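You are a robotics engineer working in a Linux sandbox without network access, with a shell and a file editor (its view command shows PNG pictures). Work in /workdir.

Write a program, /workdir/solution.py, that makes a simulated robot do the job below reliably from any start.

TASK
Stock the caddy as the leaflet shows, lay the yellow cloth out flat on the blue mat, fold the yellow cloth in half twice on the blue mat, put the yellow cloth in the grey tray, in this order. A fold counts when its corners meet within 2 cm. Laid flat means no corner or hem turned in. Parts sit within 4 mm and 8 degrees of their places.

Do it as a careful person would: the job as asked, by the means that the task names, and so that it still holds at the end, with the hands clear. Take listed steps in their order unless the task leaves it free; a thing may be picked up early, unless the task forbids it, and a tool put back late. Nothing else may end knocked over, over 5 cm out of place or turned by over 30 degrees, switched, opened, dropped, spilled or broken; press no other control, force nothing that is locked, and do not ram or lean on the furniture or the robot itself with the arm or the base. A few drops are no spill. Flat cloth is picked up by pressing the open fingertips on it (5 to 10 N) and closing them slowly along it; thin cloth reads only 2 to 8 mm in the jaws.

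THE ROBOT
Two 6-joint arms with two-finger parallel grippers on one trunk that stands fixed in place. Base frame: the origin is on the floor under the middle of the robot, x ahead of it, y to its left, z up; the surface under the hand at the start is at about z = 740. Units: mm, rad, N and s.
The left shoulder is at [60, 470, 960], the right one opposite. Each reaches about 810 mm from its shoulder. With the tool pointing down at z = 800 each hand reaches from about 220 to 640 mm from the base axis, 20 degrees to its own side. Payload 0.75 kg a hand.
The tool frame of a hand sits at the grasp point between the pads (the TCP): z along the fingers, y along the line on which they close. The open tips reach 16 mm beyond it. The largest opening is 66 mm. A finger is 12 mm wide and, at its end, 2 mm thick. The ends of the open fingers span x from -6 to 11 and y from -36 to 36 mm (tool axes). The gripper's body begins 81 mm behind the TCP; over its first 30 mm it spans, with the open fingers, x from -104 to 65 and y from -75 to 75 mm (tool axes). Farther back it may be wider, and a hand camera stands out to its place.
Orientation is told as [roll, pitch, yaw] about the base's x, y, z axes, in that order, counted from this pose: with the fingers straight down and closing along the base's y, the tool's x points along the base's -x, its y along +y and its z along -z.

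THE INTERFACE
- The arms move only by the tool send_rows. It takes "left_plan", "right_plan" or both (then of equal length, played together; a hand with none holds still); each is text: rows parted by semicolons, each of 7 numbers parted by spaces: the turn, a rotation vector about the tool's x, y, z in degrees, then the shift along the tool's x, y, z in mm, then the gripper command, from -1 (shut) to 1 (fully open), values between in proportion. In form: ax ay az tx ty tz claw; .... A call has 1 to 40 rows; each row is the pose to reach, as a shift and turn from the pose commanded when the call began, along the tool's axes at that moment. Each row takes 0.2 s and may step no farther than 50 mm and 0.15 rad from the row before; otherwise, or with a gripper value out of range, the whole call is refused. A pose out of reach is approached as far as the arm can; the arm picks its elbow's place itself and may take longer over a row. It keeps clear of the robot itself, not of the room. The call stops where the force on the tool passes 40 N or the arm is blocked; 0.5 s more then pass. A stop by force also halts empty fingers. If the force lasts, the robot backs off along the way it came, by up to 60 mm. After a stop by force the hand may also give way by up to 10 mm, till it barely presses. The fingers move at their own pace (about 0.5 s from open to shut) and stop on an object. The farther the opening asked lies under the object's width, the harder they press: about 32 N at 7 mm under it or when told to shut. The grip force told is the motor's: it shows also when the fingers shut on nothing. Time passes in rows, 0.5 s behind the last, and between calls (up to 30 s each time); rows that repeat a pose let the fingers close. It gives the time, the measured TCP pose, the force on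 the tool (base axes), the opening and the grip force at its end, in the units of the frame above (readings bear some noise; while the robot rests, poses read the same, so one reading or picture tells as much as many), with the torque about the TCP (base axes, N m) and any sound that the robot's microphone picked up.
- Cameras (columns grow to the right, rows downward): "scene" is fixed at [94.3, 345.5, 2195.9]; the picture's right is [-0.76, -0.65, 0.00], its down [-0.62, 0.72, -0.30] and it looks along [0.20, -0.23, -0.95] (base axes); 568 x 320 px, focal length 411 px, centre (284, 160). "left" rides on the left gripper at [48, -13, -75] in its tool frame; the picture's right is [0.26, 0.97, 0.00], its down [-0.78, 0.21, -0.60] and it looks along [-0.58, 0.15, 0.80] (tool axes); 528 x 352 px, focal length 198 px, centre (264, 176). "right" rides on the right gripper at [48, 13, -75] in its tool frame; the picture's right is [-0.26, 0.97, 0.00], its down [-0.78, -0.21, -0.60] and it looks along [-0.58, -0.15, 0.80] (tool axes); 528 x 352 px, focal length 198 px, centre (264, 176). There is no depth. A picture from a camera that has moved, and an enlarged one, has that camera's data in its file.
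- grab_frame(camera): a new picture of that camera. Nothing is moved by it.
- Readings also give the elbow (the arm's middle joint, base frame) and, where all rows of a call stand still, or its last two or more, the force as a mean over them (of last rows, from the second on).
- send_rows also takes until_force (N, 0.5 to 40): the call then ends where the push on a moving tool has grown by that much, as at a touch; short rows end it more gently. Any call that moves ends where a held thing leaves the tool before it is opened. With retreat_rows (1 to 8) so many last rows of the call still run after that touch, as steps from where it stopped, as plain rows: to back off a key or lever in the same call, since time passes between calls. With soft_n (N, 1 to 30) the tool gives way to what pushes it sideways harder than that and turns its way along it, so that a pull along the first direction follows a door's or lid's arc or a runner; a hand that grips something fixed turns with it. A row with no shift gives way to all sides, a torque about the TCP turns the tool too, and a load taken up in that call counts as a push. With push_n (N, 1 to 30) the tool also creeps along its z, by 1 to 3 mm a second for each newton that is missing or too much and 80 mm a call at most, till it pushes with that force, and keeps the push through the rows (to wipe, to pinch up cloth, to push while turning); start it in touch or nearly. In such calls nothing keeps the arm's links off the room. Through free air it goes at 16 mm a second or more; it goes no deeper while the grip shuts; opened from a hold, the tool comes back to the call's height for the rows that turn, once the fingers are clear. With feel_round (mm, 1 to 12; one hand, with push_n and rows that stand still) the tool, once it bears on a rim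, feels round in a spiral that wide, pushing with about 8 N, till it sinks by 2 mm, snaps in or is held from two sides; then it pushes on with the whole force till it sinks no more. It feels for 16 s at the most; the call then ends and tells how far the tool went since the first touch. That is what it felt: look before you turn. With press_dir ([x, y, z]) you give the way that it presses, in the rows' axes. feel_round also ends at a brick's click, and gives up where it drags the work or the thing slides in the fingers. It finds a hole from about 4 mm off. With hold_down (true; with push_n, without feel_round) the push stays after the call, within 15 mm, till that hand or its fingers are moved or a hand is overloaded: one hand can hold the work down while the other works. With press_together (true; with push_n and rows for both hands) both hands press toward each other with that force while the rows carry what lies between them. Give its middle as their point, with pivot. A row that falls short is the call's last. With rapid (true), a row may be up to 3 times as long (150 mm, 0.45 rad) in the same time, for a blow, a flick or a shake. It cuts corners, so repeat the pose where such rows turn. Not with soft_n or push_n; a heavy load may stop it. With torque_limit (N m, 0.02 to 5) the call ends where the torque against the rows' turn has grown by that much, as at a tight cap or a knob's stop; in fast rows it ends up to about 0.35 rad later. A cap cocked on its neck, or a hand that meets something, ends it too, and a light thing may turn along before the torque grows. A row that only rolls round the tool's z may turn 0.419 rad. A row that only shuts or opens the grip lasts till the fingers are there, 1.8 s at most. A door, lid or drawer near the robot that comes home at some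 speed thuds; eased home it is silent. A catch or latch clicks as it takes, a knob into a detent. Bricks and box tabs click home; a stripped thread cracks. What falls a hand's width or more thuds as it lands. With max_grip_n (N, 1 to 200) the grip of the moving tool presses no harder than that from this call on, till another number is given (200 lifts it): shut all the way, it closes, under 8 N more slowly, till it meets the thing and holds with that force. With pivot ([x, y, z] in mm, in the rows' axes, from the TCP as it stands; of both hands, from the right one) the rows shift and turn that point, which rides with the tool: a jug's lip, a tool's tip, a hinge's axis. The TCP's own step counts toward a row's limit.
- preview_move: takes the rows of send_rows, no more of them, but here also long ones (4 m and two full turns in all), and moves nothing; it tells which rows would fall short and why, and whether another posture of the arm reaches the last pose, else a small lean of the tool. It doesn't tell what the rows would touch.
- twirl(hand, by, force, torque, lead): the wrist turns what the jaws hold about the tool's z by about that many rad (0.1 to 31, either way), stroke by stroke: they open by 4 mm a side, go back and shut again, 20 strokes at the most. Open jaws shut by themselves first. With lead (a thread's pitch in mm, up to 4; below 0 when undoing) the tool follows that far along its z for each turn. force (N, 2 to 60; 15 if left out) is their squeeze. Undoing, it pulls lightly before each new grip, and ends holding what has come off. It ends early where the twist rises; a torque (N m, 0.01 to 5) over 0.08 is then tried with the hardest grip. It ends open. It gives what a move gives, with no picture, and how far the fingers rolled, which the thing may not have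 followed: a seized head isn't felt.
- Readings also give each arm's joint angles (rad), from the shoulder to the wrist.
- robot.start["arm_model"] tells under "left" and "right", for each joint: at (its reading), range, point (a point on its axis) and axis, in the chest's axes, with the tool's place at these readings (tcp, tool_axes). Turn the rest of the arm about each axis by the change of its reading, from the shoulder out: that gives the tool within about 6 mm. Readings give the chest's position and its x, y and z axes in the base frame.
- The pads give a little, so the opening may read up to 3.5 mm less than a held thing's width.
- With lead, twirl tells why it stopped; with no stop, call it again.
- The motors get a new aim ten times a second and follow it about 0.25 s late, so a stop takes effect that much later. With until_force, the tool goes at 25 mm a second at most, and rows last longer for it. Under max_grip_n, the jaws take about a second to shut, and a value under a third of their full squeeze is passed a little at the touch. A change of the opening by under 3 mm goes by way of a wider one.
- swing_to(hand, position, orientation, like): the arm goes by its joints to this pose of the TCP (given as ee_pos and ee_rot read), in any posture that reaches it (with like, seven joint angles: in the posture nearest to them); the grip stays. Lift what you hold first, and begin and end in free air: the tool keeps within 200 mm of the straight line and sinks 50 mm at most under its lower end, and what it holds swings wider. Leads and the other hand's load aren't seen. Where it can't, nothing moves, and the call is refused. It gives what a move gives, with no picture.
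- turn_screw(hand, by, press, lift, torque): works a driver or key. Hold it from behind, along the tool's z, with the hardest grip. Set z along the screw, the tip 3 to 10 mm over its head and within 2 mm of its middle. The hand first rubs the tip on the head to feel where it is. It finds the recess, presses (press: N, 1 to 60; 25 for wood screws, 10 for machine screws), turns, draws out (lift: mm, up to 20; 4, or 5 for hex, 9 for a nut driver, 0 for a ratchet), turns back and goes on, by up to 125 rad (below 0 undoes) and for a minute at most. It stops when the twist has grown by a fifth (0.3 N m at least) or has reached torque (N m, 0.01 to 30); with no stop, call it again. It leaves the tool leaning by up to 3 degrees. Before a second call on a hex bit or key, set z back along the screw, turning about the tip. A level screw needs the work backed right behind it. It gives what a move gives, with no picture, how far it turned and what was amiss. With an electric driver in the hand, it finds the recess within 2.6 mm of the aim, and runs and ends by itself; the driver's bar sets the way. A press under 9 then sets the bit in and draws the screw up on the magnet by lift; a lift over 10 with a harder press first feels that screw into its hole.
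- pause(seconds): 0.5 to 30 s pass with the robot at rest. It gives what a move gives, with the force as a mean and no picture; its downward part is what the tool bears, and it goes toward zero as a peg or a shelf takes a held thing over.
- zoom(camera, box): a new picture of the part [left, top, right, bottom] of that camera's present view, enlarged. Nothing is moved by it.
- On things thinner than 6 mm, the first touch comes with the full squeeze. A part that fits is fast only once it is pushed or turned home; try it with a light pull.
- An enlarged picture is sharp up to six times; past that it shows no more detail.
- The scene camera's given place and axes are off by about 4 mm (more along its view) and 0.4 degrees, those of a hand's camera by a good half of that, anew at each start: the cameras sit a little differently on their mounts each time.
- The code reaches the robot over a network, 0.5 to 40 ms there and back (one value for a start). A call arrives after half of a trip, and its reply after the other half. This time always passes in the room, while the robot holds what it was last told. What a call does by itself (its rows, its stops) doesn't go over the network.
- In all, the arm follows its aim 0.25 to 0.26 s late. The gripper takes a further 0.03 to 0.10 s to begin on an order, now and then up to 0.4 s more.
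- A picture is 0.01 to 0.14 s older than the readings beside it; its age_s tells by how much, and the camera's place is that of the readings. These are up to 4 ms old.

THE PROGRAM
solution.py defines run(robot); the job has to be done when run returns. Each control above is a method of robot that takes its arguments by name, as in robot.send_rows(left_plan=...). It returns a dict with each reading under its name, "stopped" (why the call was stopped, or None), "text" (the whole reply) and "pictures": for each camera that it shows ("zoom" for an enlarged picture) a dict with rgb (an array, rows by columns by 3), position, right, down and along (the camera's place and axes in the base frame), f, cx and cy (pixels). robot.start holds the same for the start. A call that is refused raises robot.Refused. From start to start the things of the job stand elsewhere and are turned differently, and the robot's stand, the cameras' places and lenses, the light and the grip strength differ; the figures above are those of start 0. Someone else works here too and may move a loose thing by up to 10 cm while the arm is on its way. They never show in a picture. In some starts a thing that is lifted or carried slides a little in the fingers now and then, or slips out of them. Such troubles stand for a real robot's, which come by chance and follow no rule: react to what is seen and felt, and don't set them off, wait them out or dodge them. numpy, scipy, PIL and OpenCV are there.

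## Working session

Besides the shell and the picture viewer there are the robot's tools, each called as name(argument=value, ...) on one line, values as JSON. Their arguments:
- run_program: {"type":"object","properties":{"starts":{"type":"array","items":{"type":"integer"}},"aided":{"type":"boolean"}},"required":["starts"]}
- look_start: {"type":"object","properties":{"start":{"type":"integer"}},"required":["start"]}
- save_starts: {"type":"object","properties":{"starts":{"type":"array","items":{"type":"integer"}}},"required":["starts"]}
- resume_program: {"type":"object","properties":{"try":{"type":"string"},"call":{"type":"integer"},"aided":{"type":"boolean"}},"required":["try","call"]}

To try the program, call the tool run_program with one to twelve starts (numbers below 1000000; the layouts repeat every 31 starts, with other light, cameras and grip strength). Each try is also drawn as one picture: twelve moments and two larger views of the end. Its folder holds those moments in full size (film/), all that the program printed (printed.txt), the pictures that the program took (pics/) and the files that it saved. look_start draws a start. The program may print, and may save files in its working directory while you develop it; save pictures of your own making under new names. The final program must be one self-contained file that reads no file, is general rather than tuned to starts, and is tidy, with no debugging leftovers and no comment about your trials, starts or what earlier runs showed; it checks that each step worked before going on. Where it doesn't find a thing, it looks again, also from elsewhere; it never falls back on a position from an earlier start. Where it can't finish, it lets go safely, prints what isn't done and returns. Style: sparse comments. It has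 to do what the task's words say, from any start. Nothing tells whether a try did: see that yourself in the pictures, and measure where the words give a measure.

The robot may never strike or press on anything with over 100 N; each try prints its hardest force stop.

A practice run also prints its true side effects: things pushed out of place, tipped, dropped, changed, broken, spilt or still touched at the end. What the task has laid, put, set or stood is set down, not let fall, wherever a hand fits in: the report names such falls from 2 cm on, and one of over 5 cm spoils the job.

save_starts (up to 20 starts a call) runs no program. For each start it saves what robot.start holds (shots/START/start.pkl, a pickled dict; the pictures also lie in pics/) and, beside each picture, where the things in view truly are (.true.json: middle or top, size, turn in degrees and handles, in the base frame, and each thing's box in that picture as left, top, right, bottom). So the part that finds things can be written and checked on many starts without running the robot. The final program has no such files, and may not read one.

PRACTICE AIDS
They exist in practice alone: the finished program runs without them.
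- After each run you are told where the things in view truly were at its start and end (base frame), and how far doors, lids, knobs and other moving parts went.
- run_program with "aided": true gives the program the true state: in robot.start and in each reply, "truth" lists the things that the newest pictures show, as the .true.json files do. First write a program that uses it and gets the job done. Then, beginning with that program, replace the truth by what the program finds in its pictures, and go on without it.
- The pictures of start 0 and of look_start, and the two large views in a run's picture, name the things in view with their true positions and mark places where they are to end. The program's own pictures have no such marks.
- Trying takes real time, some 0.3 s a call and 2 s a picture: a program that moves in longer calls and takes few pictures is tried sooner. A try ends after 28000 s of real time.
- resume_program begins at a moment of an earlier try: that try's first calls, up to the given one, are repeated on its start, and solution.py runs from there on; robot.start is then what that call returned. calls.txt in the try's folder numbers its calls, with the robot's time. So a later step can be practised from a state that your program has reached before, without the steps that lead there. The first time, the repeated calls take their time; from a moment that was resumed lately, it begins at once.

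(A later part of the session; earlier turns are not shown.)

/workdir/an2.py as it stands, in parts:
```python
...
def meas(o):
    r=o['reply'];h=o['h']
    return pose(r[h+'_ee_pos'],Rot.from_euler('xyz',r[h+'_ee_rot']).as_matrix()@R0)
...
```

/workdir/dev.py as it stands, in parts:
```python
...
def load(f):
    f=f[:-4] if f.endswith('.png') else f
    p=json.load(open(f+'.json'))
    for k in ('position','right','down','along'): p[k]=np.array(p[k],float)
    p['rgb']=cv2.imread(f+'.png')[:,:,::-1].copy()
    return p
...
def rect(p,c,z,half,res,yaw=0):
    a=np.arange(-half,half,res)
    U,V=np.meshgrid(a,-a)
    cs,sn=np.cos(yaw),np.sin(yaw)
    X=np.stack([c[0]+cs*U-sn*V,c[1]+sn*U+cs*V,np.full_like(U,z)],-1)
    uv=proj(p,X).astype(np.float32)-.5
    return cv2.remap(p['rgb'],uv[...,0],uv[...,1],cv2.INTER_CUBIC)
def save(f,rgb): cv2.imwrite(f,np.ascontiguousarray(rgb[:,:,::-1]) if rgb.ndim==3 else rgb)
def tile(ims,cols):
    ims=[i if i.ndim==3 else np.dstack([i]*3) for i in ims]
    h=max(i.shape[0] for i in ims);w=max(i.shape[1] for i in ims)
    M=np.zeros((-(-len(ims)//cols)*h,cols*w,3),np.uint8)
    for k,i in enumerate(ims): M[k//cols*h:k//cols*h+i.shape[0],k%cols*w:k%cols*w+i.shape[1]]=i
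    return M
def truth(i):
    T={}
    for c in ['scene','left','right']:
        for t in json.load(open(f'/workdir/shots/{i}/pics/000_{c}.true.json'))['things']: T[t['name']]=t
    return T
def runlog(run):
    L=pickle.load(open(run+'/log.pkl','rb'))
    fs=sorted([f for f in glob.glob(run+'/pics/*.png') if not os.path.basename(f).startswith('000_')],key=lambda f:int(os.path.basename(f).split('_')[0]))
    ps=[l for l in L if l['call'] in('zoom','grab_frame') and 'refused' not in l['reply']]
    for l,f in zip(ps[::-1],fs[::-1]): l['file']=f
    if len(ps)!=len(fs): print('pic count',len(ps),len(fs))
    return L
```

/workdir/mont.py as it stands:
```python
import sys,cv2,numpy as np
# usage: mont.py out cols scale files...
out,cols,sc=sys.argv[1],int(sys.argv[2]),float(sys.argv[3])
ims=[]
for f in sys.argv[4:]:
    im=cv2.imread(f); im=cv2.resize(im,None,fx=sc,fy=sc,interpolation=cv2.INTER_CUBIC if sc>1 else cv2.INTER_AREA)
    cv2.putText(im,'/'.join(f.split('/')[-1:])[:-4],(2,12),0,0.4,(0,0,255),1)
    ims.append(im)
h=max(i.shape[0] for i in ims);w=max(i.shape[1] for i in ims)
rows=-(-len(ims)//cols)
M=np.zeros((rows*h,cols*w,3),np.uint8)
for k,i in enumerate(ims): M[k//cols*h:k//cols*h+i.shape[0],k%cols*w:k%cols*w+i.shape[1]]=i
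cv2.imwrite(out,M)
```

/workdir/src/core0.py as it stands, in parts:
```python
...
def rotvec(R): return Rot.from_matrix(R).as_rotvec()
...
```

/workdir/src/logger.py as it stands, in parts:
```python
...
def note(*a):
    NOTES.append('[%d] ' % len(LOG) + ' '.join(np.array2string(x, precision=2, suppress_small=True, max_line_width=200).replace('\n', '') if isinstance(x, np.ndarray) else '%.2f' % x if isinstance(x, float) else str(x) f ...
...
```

```bash
cd /workdir; cat > an3b.py <<'E'
from an2 import *
np.set_printoptions(precision=1,suppress=True,linewidth=200)
L=runlog('runs/004_start7')
std=set(L[0]['reply'])
for k,l in enumerate(L):
    if 'extra' in l:
        h=l['extra']['hand'];o=dict(reply=l['reply'],h=h);M=meas(o);C=l['extra']['cmd']
        if 14<k<26 or 52<k<66: print(k,h,C[:3,3],M[:3,3]-C[:3,3],np.degrees(rotvec(M[:3,:3]@C[:3,:3].T)),l['reply'][h+'_joint angles'],l['reply']['stopped'],{a:b for a,b in l['reply'].items() if a not in std and 'allow' not in a and 'mean' not in a})
E
python3 an3b.py
```

```text
16 left [ 405.6  292.  1006.3] [-3.3  2.  -5.2] [ 0.4  1.  -0.1] [0.475, 0.222, 0.0, 1.489, 0.0, 1.614, -1.258] None {}
18 left [426.4 317.2 942.9] [-3.1  0.1 -3. ] [ 0.4  0.6 -0.3] [0.398, 0.382, 0.0, 1.478, 0.0, 1.588, 0.435] None {}
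20 left [438.5 185.8 986.7] [ -0.6   0.3 -15.7] [ 1.2  1.7 -0.3] [0.642, 0.264, 0.0, 1.538, 0.005, 1.114, 1.382] None {}
22 left [455.   68.8 980.7] [-2.4  3.9 -9.8] [0.4 0.6 1.6] [0.791, 0.99, 0.0, 0.257, 0.003, 1.943, 0.546] None {'left hand out of reach, approached as far as the arm can': 'row 9 (row 9: the arm is stretched; short by 4.0 mm and 0.017 rad)'}
24 left [414.1 341.2 939.5] [ -5.4   2.4 -14.8] [0.1 1.  1.4] [0.349, 0.007, 0.0, 2.049, -0.002, 0.864, -0.84] None {}
56 right [ 531.7 -107.6 1029.9] [-27.9 -16.1 -25.3] [ -1.7   4.2 -26.5] [0.668, 0.937, 0.0, 0.243, -0.019, 1.92, -0.578] None {'right hand out of reach, approached as far as the arm can': 'row 6 (row 6: the arm is stretched; short by 11.0 mm and 0.122 rad)'}
58 right [ 517.8  -21.8 1001.3] [ -6.  -69.6  -3.5] [-11.7   5.3  10.4] [0.705, 0.974, 0.0, 0.199, -0.023, 1.812, -0.113] None {'right hand out of reach, approached as far as the arm can': 'row 5 (row 5: the arm is stretched; short by 10.0 mm and 0.105 rad)'}
60 right [471.8 -92.1 977.4] [  6.7 -78.5  -1.4] [-12.3   6.9  10.4] [0.668, 0.878, 0.0, 0.483, -0.134, 2.023, -1.176] None {}
62 right [525.6  -7.5 944.5] [-12.9 -83.  -27.5] [-12.8   7.1  10.6] [0.695, 0.771, 0.0, 0.869, 0.01, 1.302, 0.459] None {}
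64 right [539.8 -34.4 973.5] [ -7.7 -69.4  -7.6] [-11.8   5.7  10.6] [0.665, 0.838, 0.0, 0.579, -0.014, 1.531, 1.126] None {}
```

```bash
cd /workdir; which gcc cc g++; cat > src/core.py <<'E'
"""Stock the cleaning caddy, then spread, fold and tray the yellow cloth."""
import itertools

import cv2
import numpy as np
from scipy.optimize import least_squares
from scipy.spatial.transform import Rotation

HANDS = ('left', 'right')
UP = np.array([0., 0., 1.])
TABLE = 740.
MAT_TOP = TABLE + 2
OPEN = 66.
TIP = 16.


class Failed(Exception):
    pass


# ---------------------------------------------------------------- geometry

def norm(v):
    return np.linalg.norm(v, axis=-1)


def unit(v):
    v = np.asarray(v, float)
    return v / (norm(v)[..., None] + 1e-12)


def at(xy, z):
    return np.array([xy[0], xy[1], z], float)


def heading(v):
    return np.arctan2(v[1], v[0])


def toward(angle):
    return np.array([np.cos(angle), np.sin(angle)])


def perp(v):
    return np.array([-v[1], v[0]])


def wrap(angle, period=2 * np.pi):
    return (angle + period / 2) % period - period / 2


def rot(x, y=None, z=None):
    return cv2.Rodrigues(np.array(x if y is None else [x, y, z], float))[0]


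def rotvec(R):
    return Rotation.from_matrix(R).as_rotvec()


def pose(p=(0, 0, 0), R=np.eye(3)):
    T = np.eye(4)
    T[:3, :3], T[:3, 3] = R, p
    return T


def nudge(x):
    return pose(x[:3], rot(x[3:6]))


def inv(T):
    return pose(-T[:3, :3].T @ T[:3, 3], T[:3, :3].T)


def apply(T, X):
    return np.asarray(X, float) @ T[:3, :3].T + T[:3, 3]


def shifted(T, d):
    return pose(T[:3, 3] + d, T[:3, :3])


def blend(A, B, t):
    turn = rotvec(A[:3, :3].T @ B[:3, :3])
    return pose(A[:3, 3] + t * (B[:3, 3] - A[:3, 3]), A[:3, :3] @ rot(t * turn))


# ---------------------------------------------------------------- arms

UPPER = np.array([59.55, 0., 300.])
FORE = 300.
WRIST = 199.8
FLANGE = np.array([[0., 0., 1.], [0., 1., 0.], [-1., 0., 0.]])
DOWN = np.diag([-1., 1., -1.])
REACH = 590.
FRICTION = np.array([.002, .011, .008, .001, .003, .001])


class Arm:
    """Kinematics of one arm, as its motors read it and as it truly stands."""

    def __init__(self, side, model, chest):
        self.side = side
        self.shoulder = np.array(model['point'][1]) + np.round(chest)
        self.limits = np.delete(np.array(model['range']), 2, 0)
        self.error = np.zeros(21)
        self.mount = None
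        self.read = self.aim = self.goal = None
        self.gap = self.opening = OPEN
        self.way = np.zeros(6)
        self.trim = np.zeros(6)

    def forward(self, q, stretch=(0, 0, 0)):
        R = rot(0, 0, q[0]) @ rot(0, q[1], 0)
        p = self.shoulder + R @ (UPPER + stretch[0] * UP)
        R = R @ rot(0, q[2] - np.pi / 2, 0) @ rot(q[3], 0, 0)
        p = p + R[:, 0] * (FORE + stretch[1])
        R = R @ rot(0, q[4], 0) @ rot(q[5], 0, 0)
        return pose(p + R[:, 0] * (WRIST + stretch[2]), R @ FLANGE)

    def joints(self, T):
        w = T[:3, 3] - WRIST * T[:3, 2] - self.shoulder
        upper = norm(UPPER)
        d = np.clip(norm(w), 50, upper + FORE - 1)
        slope = np.arctan2(norm(w[:2]), w[2])
        a = slope - np.arccos((upper ** 2 + d * d - FORE ** 2) / (2 * upper * d))
        b = slope + np.arccos((FORE ** 2 + d * d - upper ** 2) / (2 * FORE * d))
        a -= np.arctan2(UPPER[0], UPPER[2])
        M = (rot(0, 0, heading(w)) @ rot(0, b - np.pi / 2, 0)).T @ T[:3, :3] @ FLANGE.T
        return np.array([heading(w), a, b - a, np.arctan2(M[1, 0], -M[2, 0]),
                         np.arccos(np.clip(M[0, 0], -1, 1)), np.arctan2(M[0, 1], M[0, 2])])

    def reaches(self, T, spare=0.):
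        q = self.joints(T)
        return (norm(T[:3, 3] - WRIST * T[:3, 2] - self.shoulder) < REACH + 3 - spare
                and q[4] > .15 and abs(q[3]) < 1.9
                and (q > self.limits[:, 0] + .15).all() and (q < self.limits[:, 1] - .15).all())

    def true_pose(self, q, error=None):
        e = self.error if error is None else error
        base = pose(self.shoulder) @ nudge(e[6:12]) @ pose(-self.shoulder)
        return base @ self.forward(q + e[:6], e[12:15])

    def camera_on_tool(self, error=None):
        e = self.error if error is None else error
        return self.mount @ nudge(e[15:21])

    def joints_for(self, T):
        guess = T
        for _ in range(4):
            q = self.joints(guess)
            guess = self.forward(q) @ inv(self.true_pose(q)) @ T
        return self.joints(guess)

    @property
    def q(self):
        return self.joints(self.read)

    @property
    def tool(self):
        return self.true_pose(self.q)

    def lead(self, q, way):
        """How far the motors must aim past q to beat gravity and friction."""
        out = np.sin(q[1] + .2)
        sag = np.array([0, -.007 - .016 * out, -.008 * np.sin(q[1] + q[2]), 0, 0, 0])
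        return sag + way * FRICTION * [1, .5 + out, 1, 1, 1, 1] + self.trim

    def bearing(self, p):
        return heading(np.asarray(p)[:2] - self.shoulder[:2])

    def pointing(self, p, yaw=None, lean=0.):
        """Tool at p, fingers down, leaning outward by at least `lean` and as far as reach needs."""
        b = self.bearing(p)
        R = rot(0, 0, b if yaw is None else yaw) @ DOWN
        axis = at(-perp(toward(b)), 0)
        while lean < 1.2 and norm(p - WRIST * (rot(lean * axis) @ R)[:, 2] - self.shoulder) > REACH:
            lean += .01
        return pose(p, rot(lean * axis) @ R)


class Body:
    """The robot's controls in terms of true tool poses."""

    def __init__(self, robot):
        self.robot = robot
        start = robot.start
        self.arms = {h: Arm(h, start['arm_model'][h], start['chest position']) for h in HANDS}
        self.left, self.right = self.arms['left'], self.arms['right']
        self.take(start)
        for arm in self.arms.values():
            arm.aim = arm.goal = arm.read

    def take(self, reply):
        self.reply = reply
        for h, arm in self.arms.items():
            R = Rotation.from_euler('xyz', reply[h + '_ee_rot']).as_matrix() @ DOWN
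            arm.read = pose(reply[h + '_ee_pos'], R)
            arm.gap = reply[h + '_finger_gap']
            arm.force = np.array(reply.get(h + '_mean force', reply[h + '_contact_force']))

    def swing(self, arm, T):
        q = arm.joints_for(T)
        arm.way = np.sign(q - arm.q)
        arm.trim[:] = 0
        aim = arm.forward(q + arm.lead(q, arm.way))
        sign = -1 if arm.side == 'left' else 1
        self.take(self.robot.swing_to(
            hand=arm.side, position=aim[:3, 3].tolist(),
            orientation=Rotation.from_matrix(aim[:3, :3] @ DOWN).as_euler('xyz').tolist(),
            like=np.insert(q * [sign, 1, 1, sign, 1, sign], 2, 0).tolist()))
        arm.aim, arm.goal = aim, T

    def play(self, rows, **options):
        """rows: for each arm a list of (aimed pose, opening). True if all of them ran."""
        count = len(next(iter(rows.values())))
        for first in range(0, count, 40):
            plans = {}
            for arm, steps in rows.items():
                lines = []
                for T, opening in steps[first:first + 40]:
                    D = inv(arm.aim) @ T
                    numbers = [*np.degrees(rotvec(D[:3, :3])), *D[:3, 3], 2 * opening / OPEN - 1]
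                    lines.append(' '.join('%.3f' % v for v in numbers))
                plans[arm.side + '_plan'] = '; '.join(lines)
            self.take(self.robot.send_rows(**plans, **options))
            for arm, steps in rows.items():
                arm.aim, arm.opening = steps[first:first + 40][-1]
            if self.reply['stopped'] or 'out of reach' in self.reply['text']:
                for arm in rows:
                    arm.aim, arm.goal = arm.read, arm.tool
                return False
        return True

    def follow(self, paths, speed=150., opening=None, rest=0, **options):
        """Lead the arms together through their lists of poses."""
        rows = {arm: [] for arm in paths}
        last = {arm: (arm.goal, arm.q) for arm in paths}
        for k in range(len(next(iter(paths.values())))):
            moves = [inv(last[arm][0]) @ path[k] for arm, path in paths.items()]
            n = max(max(norm(D[:3, 3]) / (.2 * speed), norm(rotvec(D[:3, :3])) / .12) for D in moves)
            n = max(1, int(np.ceil(n)))
            for arm, path in paths.items():
                begin, before = last[arm]
                for i in range(1, n + 1):
                    q = arm.joints_for(blend(begin, path[k], i / n))
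                    arm.way = np.clip(arm.way + (q - before) / .001, -1, 1)
                    rows[arm].append(arm.forward(q + arm.lead(q, arm.way)))
                    before = q
                last[arm] = path[k], before
        rows = self.within_limits(rows)
        for arm, aims in rows.items():
            arm.goal = paths[arm][-1]
            widths = np.linspace(arm.opening, arm.opening if opening is None else opening, len(aims) + 1)
            rows[arm] = list(zip(aims, widths[1:])) + [(aims[-1], widths[-1])] * rest
        return self.play(rows, **options)

    @staticmethod
    def within_limits(rows):
        fine = {arm: [arm.aim] for arm in rows}
        for aims in zip(*rows.values()):
            steps = [inv(fine[arm][-1]) @ T for arm, T in zip(rows, aims)]
            n = 1 + int(max(max(norm(D[:3, 3]) / 49, norm(rotvec(D[:3, :3])) / .145) for D in steps))
            for arm, T in zip(rows, aims):
                begin = fine[arm][-1]
                fine[arm] += [blend(begin, T, i / n) for i in range(1, n + 1)]
        return {arm: aims[1:] for arm, aims in fine.items()}

    def move(self, arm, *poses, **options):
        return self.follow({arm: poses}, **options)

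    def jaws(self, arms, opening, steps=1, rest=0, **options):
        rows = {arm: [(arm.aim, w) for w in np.linspace(arm.opening, opening, steps + 1)[1:]]
                + [(arm.aim, opening)] * rest for arm in arms}
        return self.play(rows, **options)

E
cat > src/exp2.py <<'E'
def sproj(p,X):
    d=np.array(X,float)-p['position']
    return np.array([d@p['right'],d@p['down']])/(d@p['along'])*p['f']+[p['cx'],p['cy']]
@logged
def run(robot):
    b=Body(robot); T={t['name']:t for t in robot.start['truth']}
    sc=robot.start['pictures']['scene']
    m=np.array(T['blue mat']['top']);R=b.right;L=b.left
    def look(X,r=85):
        u,v=sproj(sc,X);u=np.clip(u,r,568-r);v=np.clip(v,r,320-r)
        z=robot.zoom(camera='scene',box=[int(u-r),int(v-r),int(u+r),int(v+r)])
        c=[t for t in z['truth'] if t['name']=='yellow cloth']
        if c: note('cloth',c[0]['own_corners'],c[0]['lies_open'],c[0]['top_z']); return np.array(c[0]['own_corners'])
    def st(tag,a): note(tag,a.tool[:3,3],'aim',a.aim[:3,3],'F',a.force,'gap',a.gap,b.reply['stopped'],b.reply['time_s'])
    def tip(a,p,yaw=None,lean=0.):
        P=a.pointing(np.array(p,float)+[0,0,TIP],yaw,lean); return pose(p-TIP*P[:3,2],P[:3,:3])
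    b.swing(L,L.pointing(np.array([330,400,1000.]),-1.2))
    b.swing(R,R.pointing(np.array([300,-650,1000.])))
    c=look(T['yellow cloth']['centre'],50)
    cen=np.array(T['yellow cloth']['centre'])
    g=c[2][:2]+unit(cen[:2]-c[2][:2])*24
    b.move(R,tip(R,at(g,860)),opening=30)
    robot.grab_frame(camera='right')
    b.move(R,tip(R,at(g,750)),speed=80,rest=2);st('near',R)
    robot.grab_frame(camera='right')
    for z in (744,740,735,730,725):
        b.move(R,tip(R,at(g,z)),speed=30,rest=2);st('press',R)
        if R.force[2]>7: break
    b.jaws([R],0,8,3);st('closed',R)
    robot.grab_frame(camera='right')
    b.move(R,tip(R,at(g,800)),speed=80);st('lift',R)
    robot.grab_frame(camera='right');look(cen,60)
    b.move(R,tip(R,at(cen,1000)),tip(R,at(cen+[-100,50,0],1200),lean=.6),rest=3);st('up',R)
    look(cen+[-100,50,250],100)
    b.move(R,tip(R,at(m+[60,100,0],1200),lean=.6),rest=3);st('over',R)
    look(m+[60,100,250],100);robot.grab_frame(camera='left');robot.grab_frame(camera='right')
    b.move(R,tip(R,at(m+[0,0,0],950)),tip(R,at(m+[-100,-170,0],770)),speed=120,rest=3);st('laid',R)
    look(m);robot.grab_frame(camera='right')
    b.move(R,tip(R,at(m+[-110,-190,0],746)),speed=60)
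    b.jaws([R],30,3)
    b.move(R,tip(R,at(m+[-110,-190,0],950)))
    robot.grab_frame(camera='right')
    b.swing(R,R.pointing(np.array([300,-650,1000.])))
    look(m)
E
cat src/core.py src/logger.py src/exp2.py > solution.py
```

```text
which: no gcc in (/usr/local/sbin:/usr/local/bin:/usr/sbin:/usr/bin:/sbin:/bin)
which: no cc in (/usr/local/sbin:/usr/local/bin:/usr/sbin:/usr/bin:/sbin:/bin)
which: no g++ in (/usr/local/sbin:/usr/local/bin:/usr/sbin:/usr/bin:/sbin:/bin)
```

run_program(starts=[16], aided=true)

```text
start 16: the program ran to its end; ended at 40 s after 30 calls; force stops 0; side effects: none; picture: runs/005_start16/film.png
truly, at the start (base frame, mm): cleaning caddy middle [317.0, 251.0, 757.0], turned -75.0 degrees; alcohol dispenser middle [565.0, 259.0, 789.0], turned 25.0 degrees; flux remover can middle [462.0, 382.0, 802.0], turned -111.0 degrees; lacquer bottle middle [647.0, 182.0, 786.0], turned -179.0 degrees; swab tube middle [506.0, 176.0, 792.0], turned -67.0 degrees; flux bottle middle [435.0, 220.0, 790.0], turned 11.0 degrees; solder tube middle [576.0, 348.0, 780.0], turned 5.0 degrees; yellow cloth middle [633.0, -447.0, 753.0], its own corners [[576.0, -455.0, 740.0], [606.0, -524.0, 748.0], [757.0, -414.0, 741.0], [594.0, -411.0, 744.0]], 27% lying open; blue mat top [425.0, -90.0, 742.0], turned -90.0 degrees; clean tray top [358.0, -425.0, 744.0], turned -90.0 degrees; grey tray middle [358.0, -425.0, 750.0], turned -90.0 degrees; leaflet middle [755.0, -62.0, 873.0], turned -90.0 degrees
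truly, at the end (base frame, mm): cleaning caddy middle [317.0, 251.0, 757.0], turned -75.0 degrees; alcohol dispenser middle [565.0, 259.0, 789.0], turned 25.0 degrees; flux remover can middle [462.0, 382.0, 802.0], turned -111.0 degrees; lacquer bottle middle [647.0, 182.0, 786.0], turned -179.0 degrees; swab tube middle [506.0, 176.0, 792.0], turned -67.0 degrees; flux bottle middle [435.0, 220.0, 790.0], turned 11.0 degrees; solder tube middle [576.0, 348.0, 780.0], turned 5.0 degrees; yellow cloth middle [349.0, -234.0, 751.0], its own corners [[414.0, -160.0, 743.0], [351.0, -112.0, 749.0], [364.0, -234.0, 765.0], [304.0, -182.0, 743.0]], 32% lying open; blue mat top [425.0, -90.0, 742.0], turned -90.0 degrees; clean tray top [358.0, -425.0, 744.0], turned -90.0 degrees; grey tray middle [358.0, -425.0, 750.0], turned -90.0 degrees
```

```bash
cd /workdir; r=$(ls -d runs/* | tail -1); cat $r/notes.txt; python3 mont.py v/a.png 4 0.75 $(ls $r/pics/*.png | tail -n +4)
```

```text
[3] cloth [[576.0, -455.0, 740.0], [606.0, -524.0, 748.0], [757.0, -414.0, 741.0], [594.0, -411.0, 744.0]] 0.27 790.00
[6] near [ 726.4 -421.1  763.1] aim [ 732.86 -421.45  774.8 ] F [-10.1   -0.38   2.14] gap 30.10 None 10.70
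[8] press [ 728.2 -421.1  761.1] aim [ 732.87 -420.5   768.79] F [-6.86 -0.28  3.79] gap 30.10 None 11.80
[9] press [ 729.8 -421.   761.1] aim [ 732.82 -419.19  764.78] F [-3.64 -0.05  6.18] gap 30.10 None 12.90
[10] press [ 732.5 -420.6  760.7] aim [ 732.4  -419.07  759.54] F [-8.28 -0.7   9.22] gap 30.10 None 14.10
[11] closed [ 733.7 -422.9  760.3] aim [ 732.4  -419.07  759.54] F [-1.17 -0.83  8.17] gap 1.90 None 17.00
[13] lift [ 726.2 -419.9  809.1] aim [ 734.86 -418.58  845.84] F [ 1.5  0.5 -4.2] gap 1.90 None 18.70
[15] cloth [[578.0, -454.0, 741.0], [602.0, -524.0, 744.0], [780.0, -406.0, 758.0], [615.0, -411.0, 743.0]] 0.24 809.00
[16] up [ 524.9 -397.6 1209.7] aim [ 518.85 -398.44 1228.1 ] F [ 1.02  0.06 -2.25] gap 1.90 None 23.10
[17] cloth [[509.0, -447.0, 916.0], [503.0, -383.0, 956.0], [599.0, -415.0, 1167.0], [507.0, -351.0, 1037.0]] 0.14 1206.00
[18] over [ 475.2   -1.  1206.7] aim [ 474.29    0.02 1218.44] F [-4.69 -4.95 -3.85] gap 1.90 None 27.00
[19] cloth [[511.0, -57.0, 904.0], [484.0, 8.0, 946.0], [554.0, 20.0, 1181.0], [454.0, 40.0, 1026.0]] 0.15 1212.00
[22] laid [ 325.9 -262.1  786. ] aim [ 325.45 -260.66  786.8 ] F [1.28 1.11 0.73] gap 1.90 None 32.80
[23] cloth [[415.0, -147.0, 743.0], [382.0, -107.0, 754.0], [374.0, -226.0, 769.0], [306.0, -175.0, 743.0]] 0.29 796.00
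[30] cloth [[414.0, -160.0, 743.0], [351.0, -112.0, 749.0], [364.0, -234.0, 765.0], [304.0, -182.0, 743.0]] 0.32 774.00
[30] real 81.98 cpu 0.74
```

View /workdir/v/a.png

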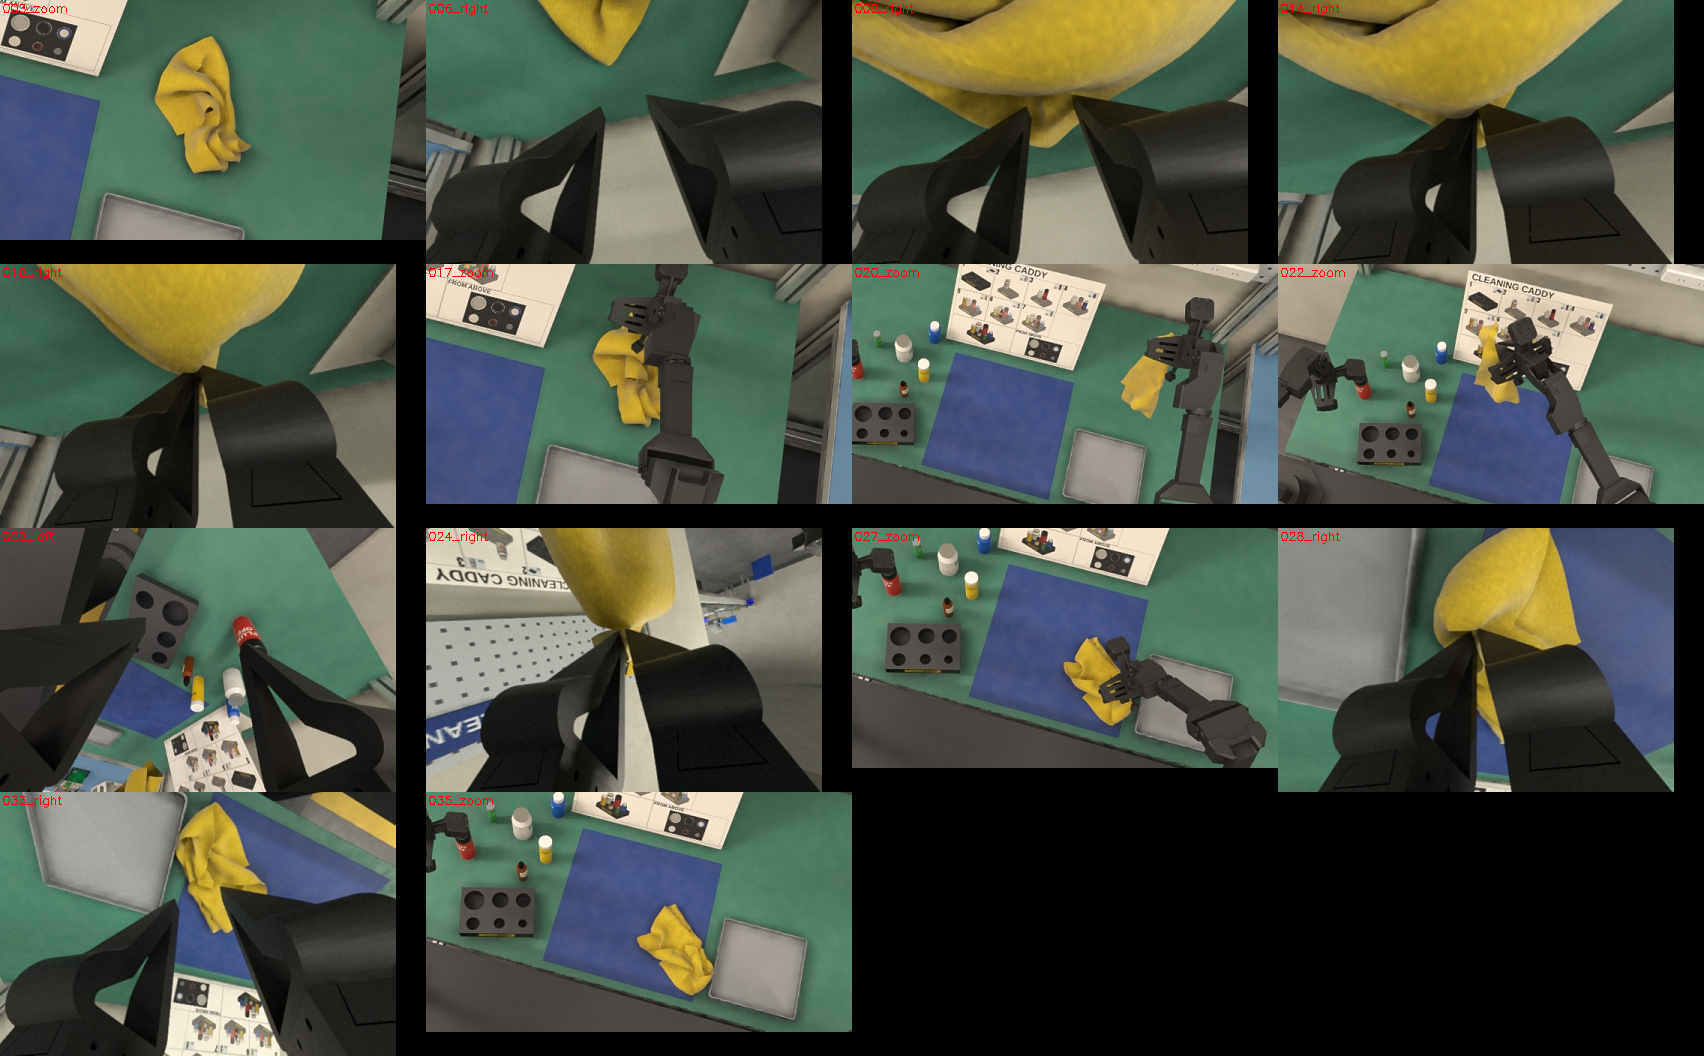

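```bash
cd /workdir; cat > an4.py <<'E'
from dev import *
ims=[]
def show(f,cor,cen,lo):
    p=load(f);im=rect(p,cen,750,150,.72,-np.pi/2)
    r,g,b=im.astype(float).transpose(2,0,1);m=(r>1.6*b)&(r>g)
    print(np.sqrt(m.sum()*.72**2/lo))
    for k,c in enumerate(cor):
        d=(np.array(c[:2])-cen[:2])/.72;u=(int(208-d[1]),int(208-d[0]))
        cv2.circle(im,u,2,(255,0,0),-1);cv2.putText(im,f'{k}:{int(c[2]-740)}',u,0,.4,(255,0,0))
    ims.append(im)
for s,f in ((16,'runs/005_start16/pics/003_zoom'),(3,'runs/002_start3/pics/003_zoom'),(17,'runs/003_start17/pics/014_zoom'),(10,'runs/003_start10/pics/014_zoom'),(13,sorted(glob.glob('runs/003_start13/pics/*.png'))[-1])):
    t=truth(s)['yellow cloth'];show(f,t['own_corners'],t['centre'],t['lies_open'])
show('runs/005_start16/pics/035_zoom',[[414.0, -160.0, 743.0], [351.0, -112.0, 749.0], [364.0, -234.0, 765.0], [304.0, -182.0, 743.0]],[349,-204],.32)
save('v/a.png',tile(ims,3))
E
python3 an4.py
```

```text
279.95085282956364
276.7311359424523
249.57514669164044
279.20916890388827
286.36497422264904
278.31690570283365
```

View /workdir/v/a.png

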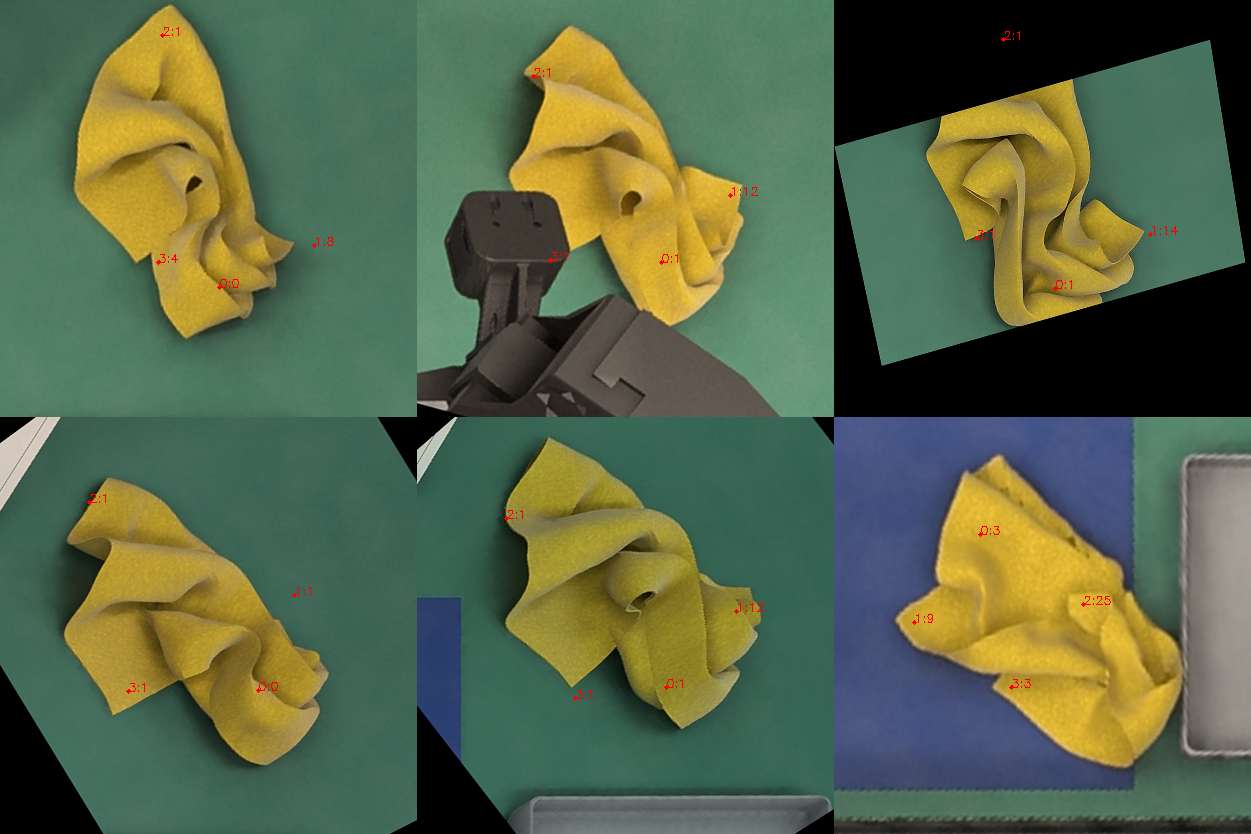

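```bash
cd /workdir; cat > src/expl.py <<'E'
import os
def sproj(p,X):
    d=np.array(X,float)-p['position']
    return np.array([d@p['right'],d@p['down']])/(d@p['along'])*p['f']+[p['cx'],p['cy']]
def tip(a,p,yaw=None,lean=0.):
    P=a.pointing(np.array(p,float)+[0,0,TIP],yaw,lean); return pose(p-TIP*P[:3,2],P[:3,:3])
def near(a,p,yaw):
    b=a.bearing(p); return b+wrap(yaw-b,np.pi)
def setup(r):
    global robot,b,T,sc,m,R,L
    robot=r
    b=Body(robot); T={t['name']:t for t in robot.start['truth']}
    sc=robot.start['pictures']['scene']
    m=np.array(T['blue mat']['top']);R=b.right;L=b.left
def tc(z):
    c=[t for t in z['truth'] if t['name']=='yellow cloth']
    if c: note('cloth',np.array(c[0]['own_corners']).astype(int),c[0]['lies_open'],c[0]['top_z']); return np.array(c[0]['own_corners'])
def look(X,r=85):
    u,v=sproj(sc,X);u=np.clip(u,r,568-r);v=np.clip(v,r,320-r)
    return tc(robot.zoom(camera='scene',box=[int(u-r),int(v-r),int(u+r),int(v+r)]))
def st(tag,a): note(tag,a.tool[:3,3],'aim',a.aim[:3,3],'F',a.force,'gap',a.gap,b.reply['stopped'],b.reply['time_s'])
def pinch(P,op=30):
    b.follow({a:[shifted(T,[0,0,100])] for a,T in P.items()},opening=op,speed=220)
    b.follow({a:[shifted(T,[0,0,-10])] for a,T in P.items()},speed=70,rest=2)
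    for a in P: st('press',a)
    b.jaws(list(P),0,6,2)
    for a in P: st('closed',a)
E
cat > src/exp2.py <<'E'
@logged
def run(r):
    setup(r)
    note(os.getcwd(),os.path.exists('/workdir/dev.py'))
    b.swing(L,L.pointing(np.array([300,170,1000.]),None,.9))
    b.swing(R,R.pointing(np.array([400,-550,1000.])))
    c=np.array(T['yellow cloth']['own_corners'])
    cen=np.array(T['yellow cloth']['centre'])
    d=toward(np.radians(-15));g=c[3][:2]+d*20
    pinch({R:tip(R,at(g,740),heading(d))})
    robot.grab_frame(camera='right')
    H=m+[0,0,0]
    b.move(R,tip(R,at(g,820),heading(d)),tip(R,at(g,1000)),tip(R,at(g+[-100,50],1180),lean=.6),tip(R,at(H,1180),lean=.6),rest=5);st('up',R)
    look(H+[0,0,250],80);robot.grab_frame(camera='left')
    y=R.bearing(H)
    for s in (-1.2,1.2):
        b.move(R,tip(R,at(H,1180),y+s,lean=.6),rest=5);tc(robot.grab_frame(camera='left'))
    b.move(L,L.pointing(np.array([300,300,1000.]),None,.5))
    b.move(R,tip(R,at(m+[140,230],1150),lean=.6) if 0 else tip(R,at(m[:2]+[130,200],1130),lean=.6),rest=3)
    b.move(R,tip(R,at(m[:2]+[30,50],900)),tip(R,at(m[:2]+[-100,-170],770)),speed=160,rest=1);st('laid',R)
    look(m);robot.grab_frame(camera='left')
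    b.move(R,tip(R,at(m+[-110,-180,0],746)),speed=60)
    b.jaws([R],30,3)
    b.move(R,tip(R,at(m+[-110,-180,0],950)))
    robot.grab_frame(camera='right')
    b.swing(R,R.pointing(np.array([400,-550,1000.])))
    look(m,60)
E
cat src/core.py src/logger.py src/expl.py src/exp2.py > solution.py; cat > last.sh <<'E'
#!/bin/bash
# last.sh n cols scale : notes and montage of the last n runs
cd /workdir; fs=""
for r in $(ls -dtr runs/* | tail -$1); do echo $r; cat $r/notes.txt; fs="$fs $(ls $r/pics/*.png | grep -v /000_)"; done
python3 mont.py v/a.png $2 $3 $fs
E
chmod +x last.sh
```

```text
(no output)
```

run_program(starts=[16,19], aided=true)

```text
start 16: the program ran to its end; ended at 43 s after 24 calls; force stops 0; side effects: none; picture: runs/006_start16/film.png
truly, at the start (base frame, mm): cleaning caddy middle [317.0, 251.0, 757.0], turned -75.0 degrees; alcohol dispenser middle [565.0, 259.0, 789.0], turned 25.0 degrees; flux remover can middle [462.0, 382.0, 802.0], turned -111.0 degrees; lacquer bottle middle [647.0, 182.0, 786.0], turned -179.0 degrees; swab tube middle [506.0, 176.0, 792.0], turned -67.0 degrees; flux bottle middle [435.0, 220.0, 790.0], turned 11.0 degrees; solder tube middle [576.0, 348.0, 780.0], turned 5.0 degrees; yellow cloth middle [633.0, -447.0, 753.0], its own corners [[576.0, -455.0, 740.0], [606.0, -524.0, 748.0], [757.0, -414.0, 741.0], [594.0, -411.0, 744.0]], 27% lying open; blue mat top [425.0, -90.0, 742.0], turned -90.0 degrees; clean tray top [358.0, -425.0, 744.0], turned -90.0 degrees; grey tray middle [358.0, -425.0, 750.0], turned -90.0 degrees; leaflet middle [755.0, -62.0, 873.0], turned -90.0 degrees
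truly, at the end (base frame, mm): cleaning caddy middle [317.0, 251.0, 757.0], turned -75.0 degrees; alcohol dispenser middle [565.0, 259.0, 789.0], turned 25.0 degrees; flux remover can middle [462.0, 382.0, 802.0], turned -111.0 degrees; lacquer bottle middle [647.0, 182.0, 786.0], turned -179.0 degrees; swab tube middle [506.0, 176.0, 792.0], turned -67.0 degrees; flux bottle middle [435.0, 220.0, 790.0], turned 11.0 degrees; solder tube middle [576.0, 348.0, 780.0], turned 5.0 degrees; yellow cloth middle [639.0, -441.0, 751.0], its own corners [[575.0, -455.0, 741.0], [594.0, -518.0, 747.0], [765.0, -414.0, 741.0], [602.0, -400.0, 741.0]], 28% lying open; blue mat top [425.0, -90.0, 742.0], turned -90.0 degrees; clean tray top [358.0, -425.0, 744.0], turned -90.0 degrees; grey tray middle [358.0, -425.0, 750.0], turned -90.0 degrees

start 19: the program ran to its end; ended at 49 s after 24 calls; force stops 0; side effects: none; picture: runs/006_start19/film.png
truly, at the start (base frame, mm): cleaning caddy middle [357.0, 193.0, 758.0], turned -90.0 degrees; alcohol dispenser middle [500.0, 233.0, 789.0], turned 21.0 degrees; flux remover can middle [635.0, 296.0, 802.0], turned -80.0 degrees; lacquer bottle middle [515.0, 157.0, 786.0], turned -180.0 degrees; swab tube middle [470.0, 350.0, 792.0], turned -146.0 degrees; flux bottle middle [602.0, 183.0, 790.0], turned -152.0 degrees; solder tube middle [331.0, 401.0, 780.0], turned 126.0 degrees; yellow cloth middle [579.0, -457.0, 755.0], its own corners [[561.0, -506.0, 741.0], [599.0, -540.0, 755.0], [650.0, -356.0, 741.0], [531.0, -438.0, 741.0]], 26% lying open; blue mat top [425.0, -90.0, 742.0], turned -90.0 degrees; clean tray top [358.0, -425.0, 744.0], turned -90.0 degrees; grey tray middle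 [358.0, -425.0, 750.0], turned -90.0 degrees
truly, at the end (base frame, mm): cleaning caddy middle [357.0, 193.0, 758.0], turned -90.0 degrees; alcohol dispenser middle [500.0, 233.0, 789.0], turned 21.0 degrees; flux remover can middle [635.0, 296.0, 802.0], turned -80.0 degrees; lacquer bottle middle [515.0, 157.0, 786.0], turned -180.0 degrees; swab tube middle [470.0, 350.0, 792.0], turned -146.0 degrees; flux bottle middle [602.0, 183.0, 790.0], turned -152.0 degrees; yellow cloth middle [378.0, -174.0, 751.0], its own corners [[345.0, -212.0, 743.0], [488.0, -155.0, 747.0], [378.0, -33.0, 743.0], [362.0, -169.0, 757.0]], 38% lying open; blue mat top [425.0, -90.0, 742.0], turned -90.0 degrees; clean tray top [358.0, -425.0, 744.0], turned -90.0 degrees; grey tray middle [358.0, -425.0, 750.0], turned -90.0 degrees
```

```bash
cd /workdir; ./last.sh 2 5 0.65
```

```text
runs/006_start16
[0] /workdir/runs/006_start16 True
[4] press [ 618.4 -417.3  757.8] aim [ 618.97 -416.88  752.55] F [-7.96 -0.14 12.6 ] gap 30.40 None 8.50
[5] closed [ 620.4 -420.6  757.5] aim [ 618.97 -416.88  752.55] F [-3.17 -0.86 11.26] gap 0.00 None 10.70
[7] up [ 415.6  -93.8 1192.7] aim [ 417.33  -96.2  1200.68] F [-4.7  -4.57 -5.24] gap 0.00 None 17.60
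[8] cloth [[ 575 -455  741] [ 594 -518  747] [ 765 -414  741] [ 602 -400  741]] 0.28 785.00
[11] cloth [[ 575 -455  741] [ 594 -518  747] [ 765 -414  741] [ 602 -400  741]] 0.28 785.00
[13] cloth [[ 575 -455  741] [ 594 -518  747] [ 765 -414  741] [ 602 -400  741]] 0.28 785.00
[16] laid [ 325.1 -260.   788. ] aim [ 328.4  -258.33  794.36] F [ 3.9  3.2 -3.4] gap 0.00 None 36.50
[17] cloth [[ 575 -455  741] [ 594 -518  747] [ 765 -414  741] [ 602 -400  741]] 0.28 785.00
[24] cloth [[ 575 -455  741] [ 594 -518  747] [ 765 -414  741] [ 602 -400  741]] 0.28 785.00
[24] real 41.78 cpu 0.55
runs/006_start19
[0] /workdir/runs/006_start19 True
[4] press [ 555.5 -443.5  758.3] aim [ 555.05 -443.75  750.61] F [-6.91 -0.21 17.03] gap 29.60 None 8.80
[5] closed [ 558.1 -440.7  758.1] aim [ 555.05 -443.75  750.61] F [-0.06  0.61 16.4 ] gap 3.70 None 16.70
[7] up [ 417.8  -93.2 1190.3] aim [ 417.33  -96.2  1200.68] F [-4.7  -4.54 -4.73] gap 1.50 None 23.70
[8] cloth [[ 406 -138 1043] [ 474 -106  922] [ 396  -40  933] [ 414  -63 1069]] 0.13 1189.00
[11] cloth [[ 371  -91 1038] [ 430 -151  916] [ 446  -49  925] [ 441  -72 1062]] 0.13 1184.00
[13] cloth [[ 477 -127 1052] [ 464  -49  925] [ 383 -114  930] [ 407 -101 1069]] 0.12 1194.00
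[16] laid [ 324.4 -262.1  787.4] aim [ 328.4  -258.33  794.36] F [ 4.2  2.6 -2.8] gap 1.50 None 42.50
[17] cloth [[ 350 -202  743] [ 496 -131  747] [ 385  -24  743] [ 369 -160  757]] 0.38 782.00
[24] cloth [[ 345 -212  743] [ 488 -155  747] [ 378  -33  743] [ 362 -169  757]] 0.38 776.00
[24] real 117.61 cpu 0.60
```

View /workdir/v/a.png

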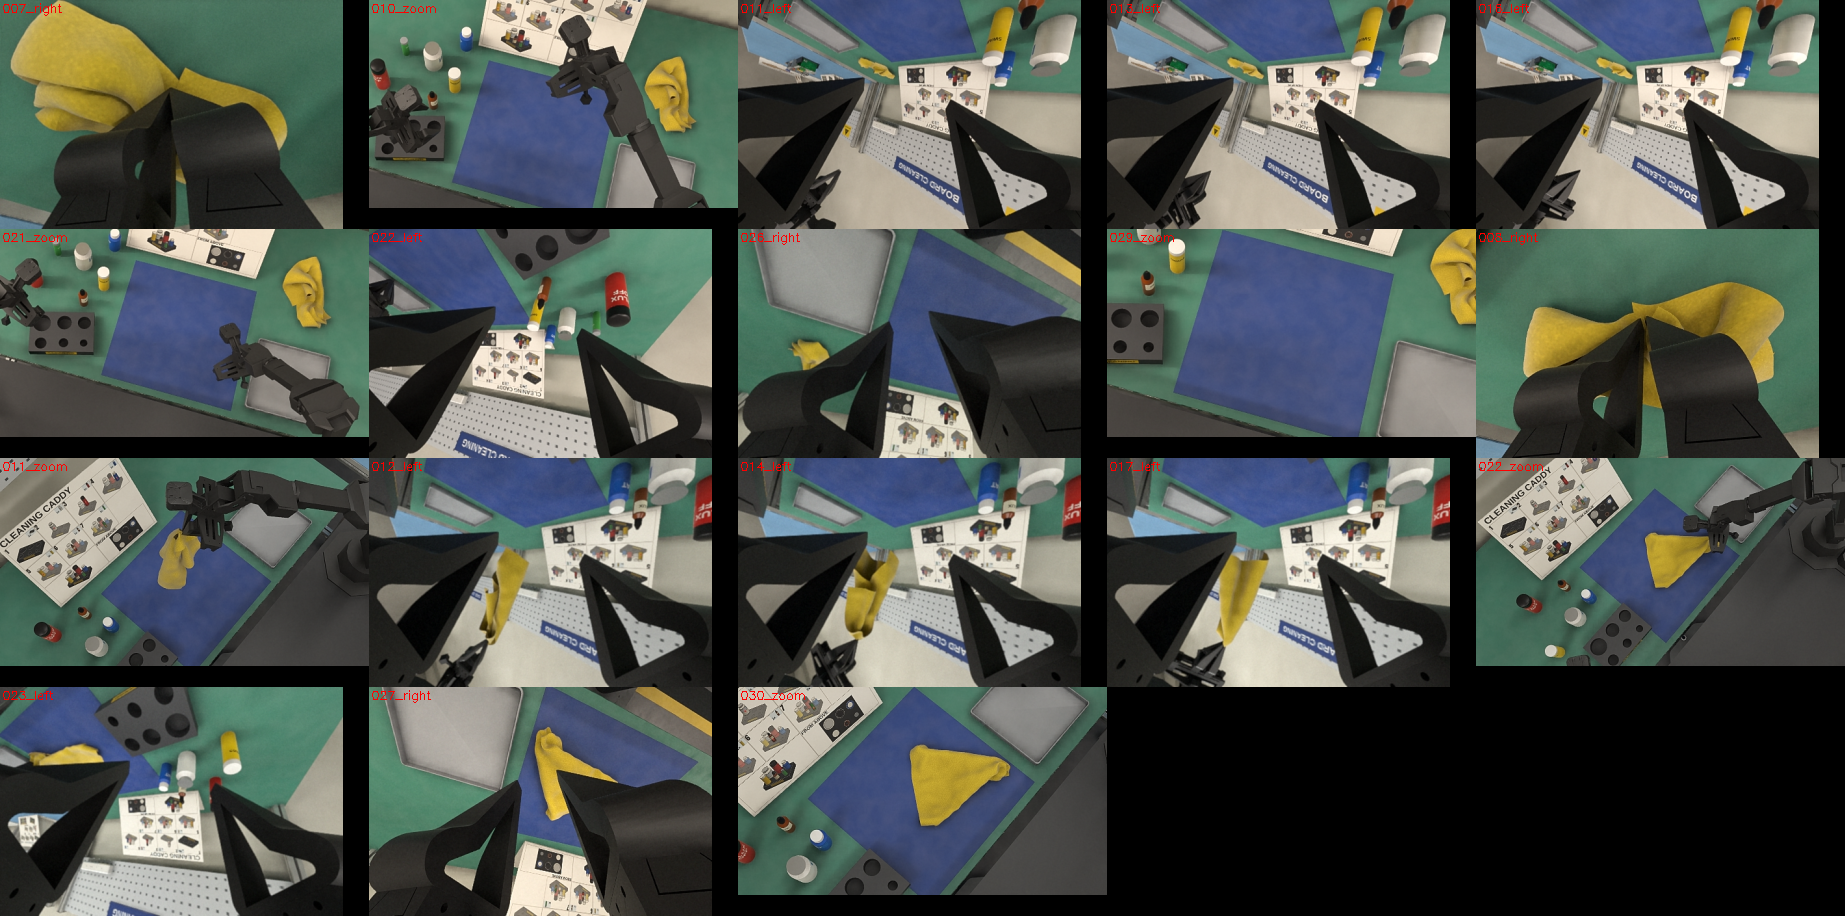

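```bash
cd /workdir; cat >> src/expl.py <<'E'
def resume(r,n):
    now=r.start;r.start=_pk.load(open(f'/workdir/shots/{n}/start.pkl','rb'))
    import json
    r.start['truth']=json.load(open(f'/workdir/shots/{n}/pics/000_scene.true.json'))['things']
    setup(r);b.take(r.pause(seconds=.5))
    for a in (L,R): a.aim=a.goal=a.read;a.opening=0. if a.gap<9 else min(a.gap,66.)
E
cat > src/exp2.py <<'E'
@logged
def run(r):
    resume(r,19)
    c=look(m,50)
    d=unit(np.array([390,-170])-c[2][:2]);g=c[2][:2]+d*16
    b.swing(L,tip(L,at(g,1000)))
    y=near(L,g,heading(d))
    pinch({L:tip(L,at(g,746),y)})
    robot.grab_frame(camera='left')
    H=m+[-20,70,0]
    b.move(L,tip(L,at(g,820),y),tip(L,at(H,1200),lean=.3),rest=5);st('up',L)
    b.swing(R,R.pointing(np.array([310,-150,1040.]),None,.85))
    y=L.bearing(H)
    for s in (-2.4,-1.6,-.8,0,.8,1.6,2.4):
        b.move(L,tip(L,at(H,1200),y+s,lean=.3),rest=5);tc(robot.zoom(camera='right',box=[100,40,430,300]))
        if s in(0,1.6):robot.grab_frame(camera='left');look(H+[0,0,250],70)
E
cat src/core.py src/logger.py src/expl.py src/exp2.py > solution.py
```

```text
(no output)
```

resume_program(try="006_start19", call=24, aided=true)

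```text
start 19: the program ran to its end; ended at 91 s after 27 calls; force stops 0; side effects: none; picture: runs/007_start19/film.png
truly, at the start (base frame, mm): cleaning caddy middle [357.0, 193.0, 758.0], turned -90.0 degrees; alcohol dispenser middle [500.0, 233.0, 789.0], turned 21.0 degrees; flux remover can middle [635.0, 296.0, 802.0], turned -80.0 degrees; lacquer bottle middle [515.0, 157.0, 786.0], turned -180.0 degrees; swab tube middle [470.0, 350.0, 792.0], turned -146.0 degrees; flux bottle middle [602.0, 183.0, 790.0], turned -152.0 degrees; solder tube middle [331.0, 401.0, 780.0], turned 126.0 degrees; yellow cloth middle [579.0, -457.0, 755.0], its own corners [[561.0, -506.0, 741.0], [599.0, -540.0, 755.0], [650.0, -356.0, 741.0], [531.0, -438.0, 741.0]], 26% lying open; blue mat top [425.0, -90.0, 742.0], turned -90.0 degrees; clean tray top [358.0, -425.0, 744.0], turned -90.0 degrees; grey tray middle [358.0, -425.0, 750.0], turned -90.0 degrees
truly, at the end (base frame, mm): cleaning caddy middle [357.0, 193.0, 758.0], turned -90.0 degrees; alcohol dispenser middle [500.0, 233.0, 789.0], turned 21.0 degrees; flux remover can middle [635.0, 296.0, 802.0], turned -80.0 degrees; lacquer bottle middle [515.0, 157.0, 786.0], turned -180.0 degrees; swab tube middle [470.0, 350.0, 792.0], turned -146.0 degrees; flux bottle middle [602.0, 183.0, 790.0], turned -152.0 degrees; solder tube middle [331.0, 401.0, 780.0], turned 126.0 degrees; yellow cloth middle [380.0, -174.0, 751.0], its own corners [[345.0, -212.0, 743.0], [488.0, -155.0, 747.0], [385.0, -23.0, 743.0], [362.0, -169.0, 757.0]], 37% lying open; blue mat top [425.0, -90.0, 742.0], turned -90.0 degrees; clean tray top [358.0, -425.0, 744.0], turned -90.0 degrees; grey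 tray middle [358.0, -425.0, 750.0], turned -90.0 degrees
```

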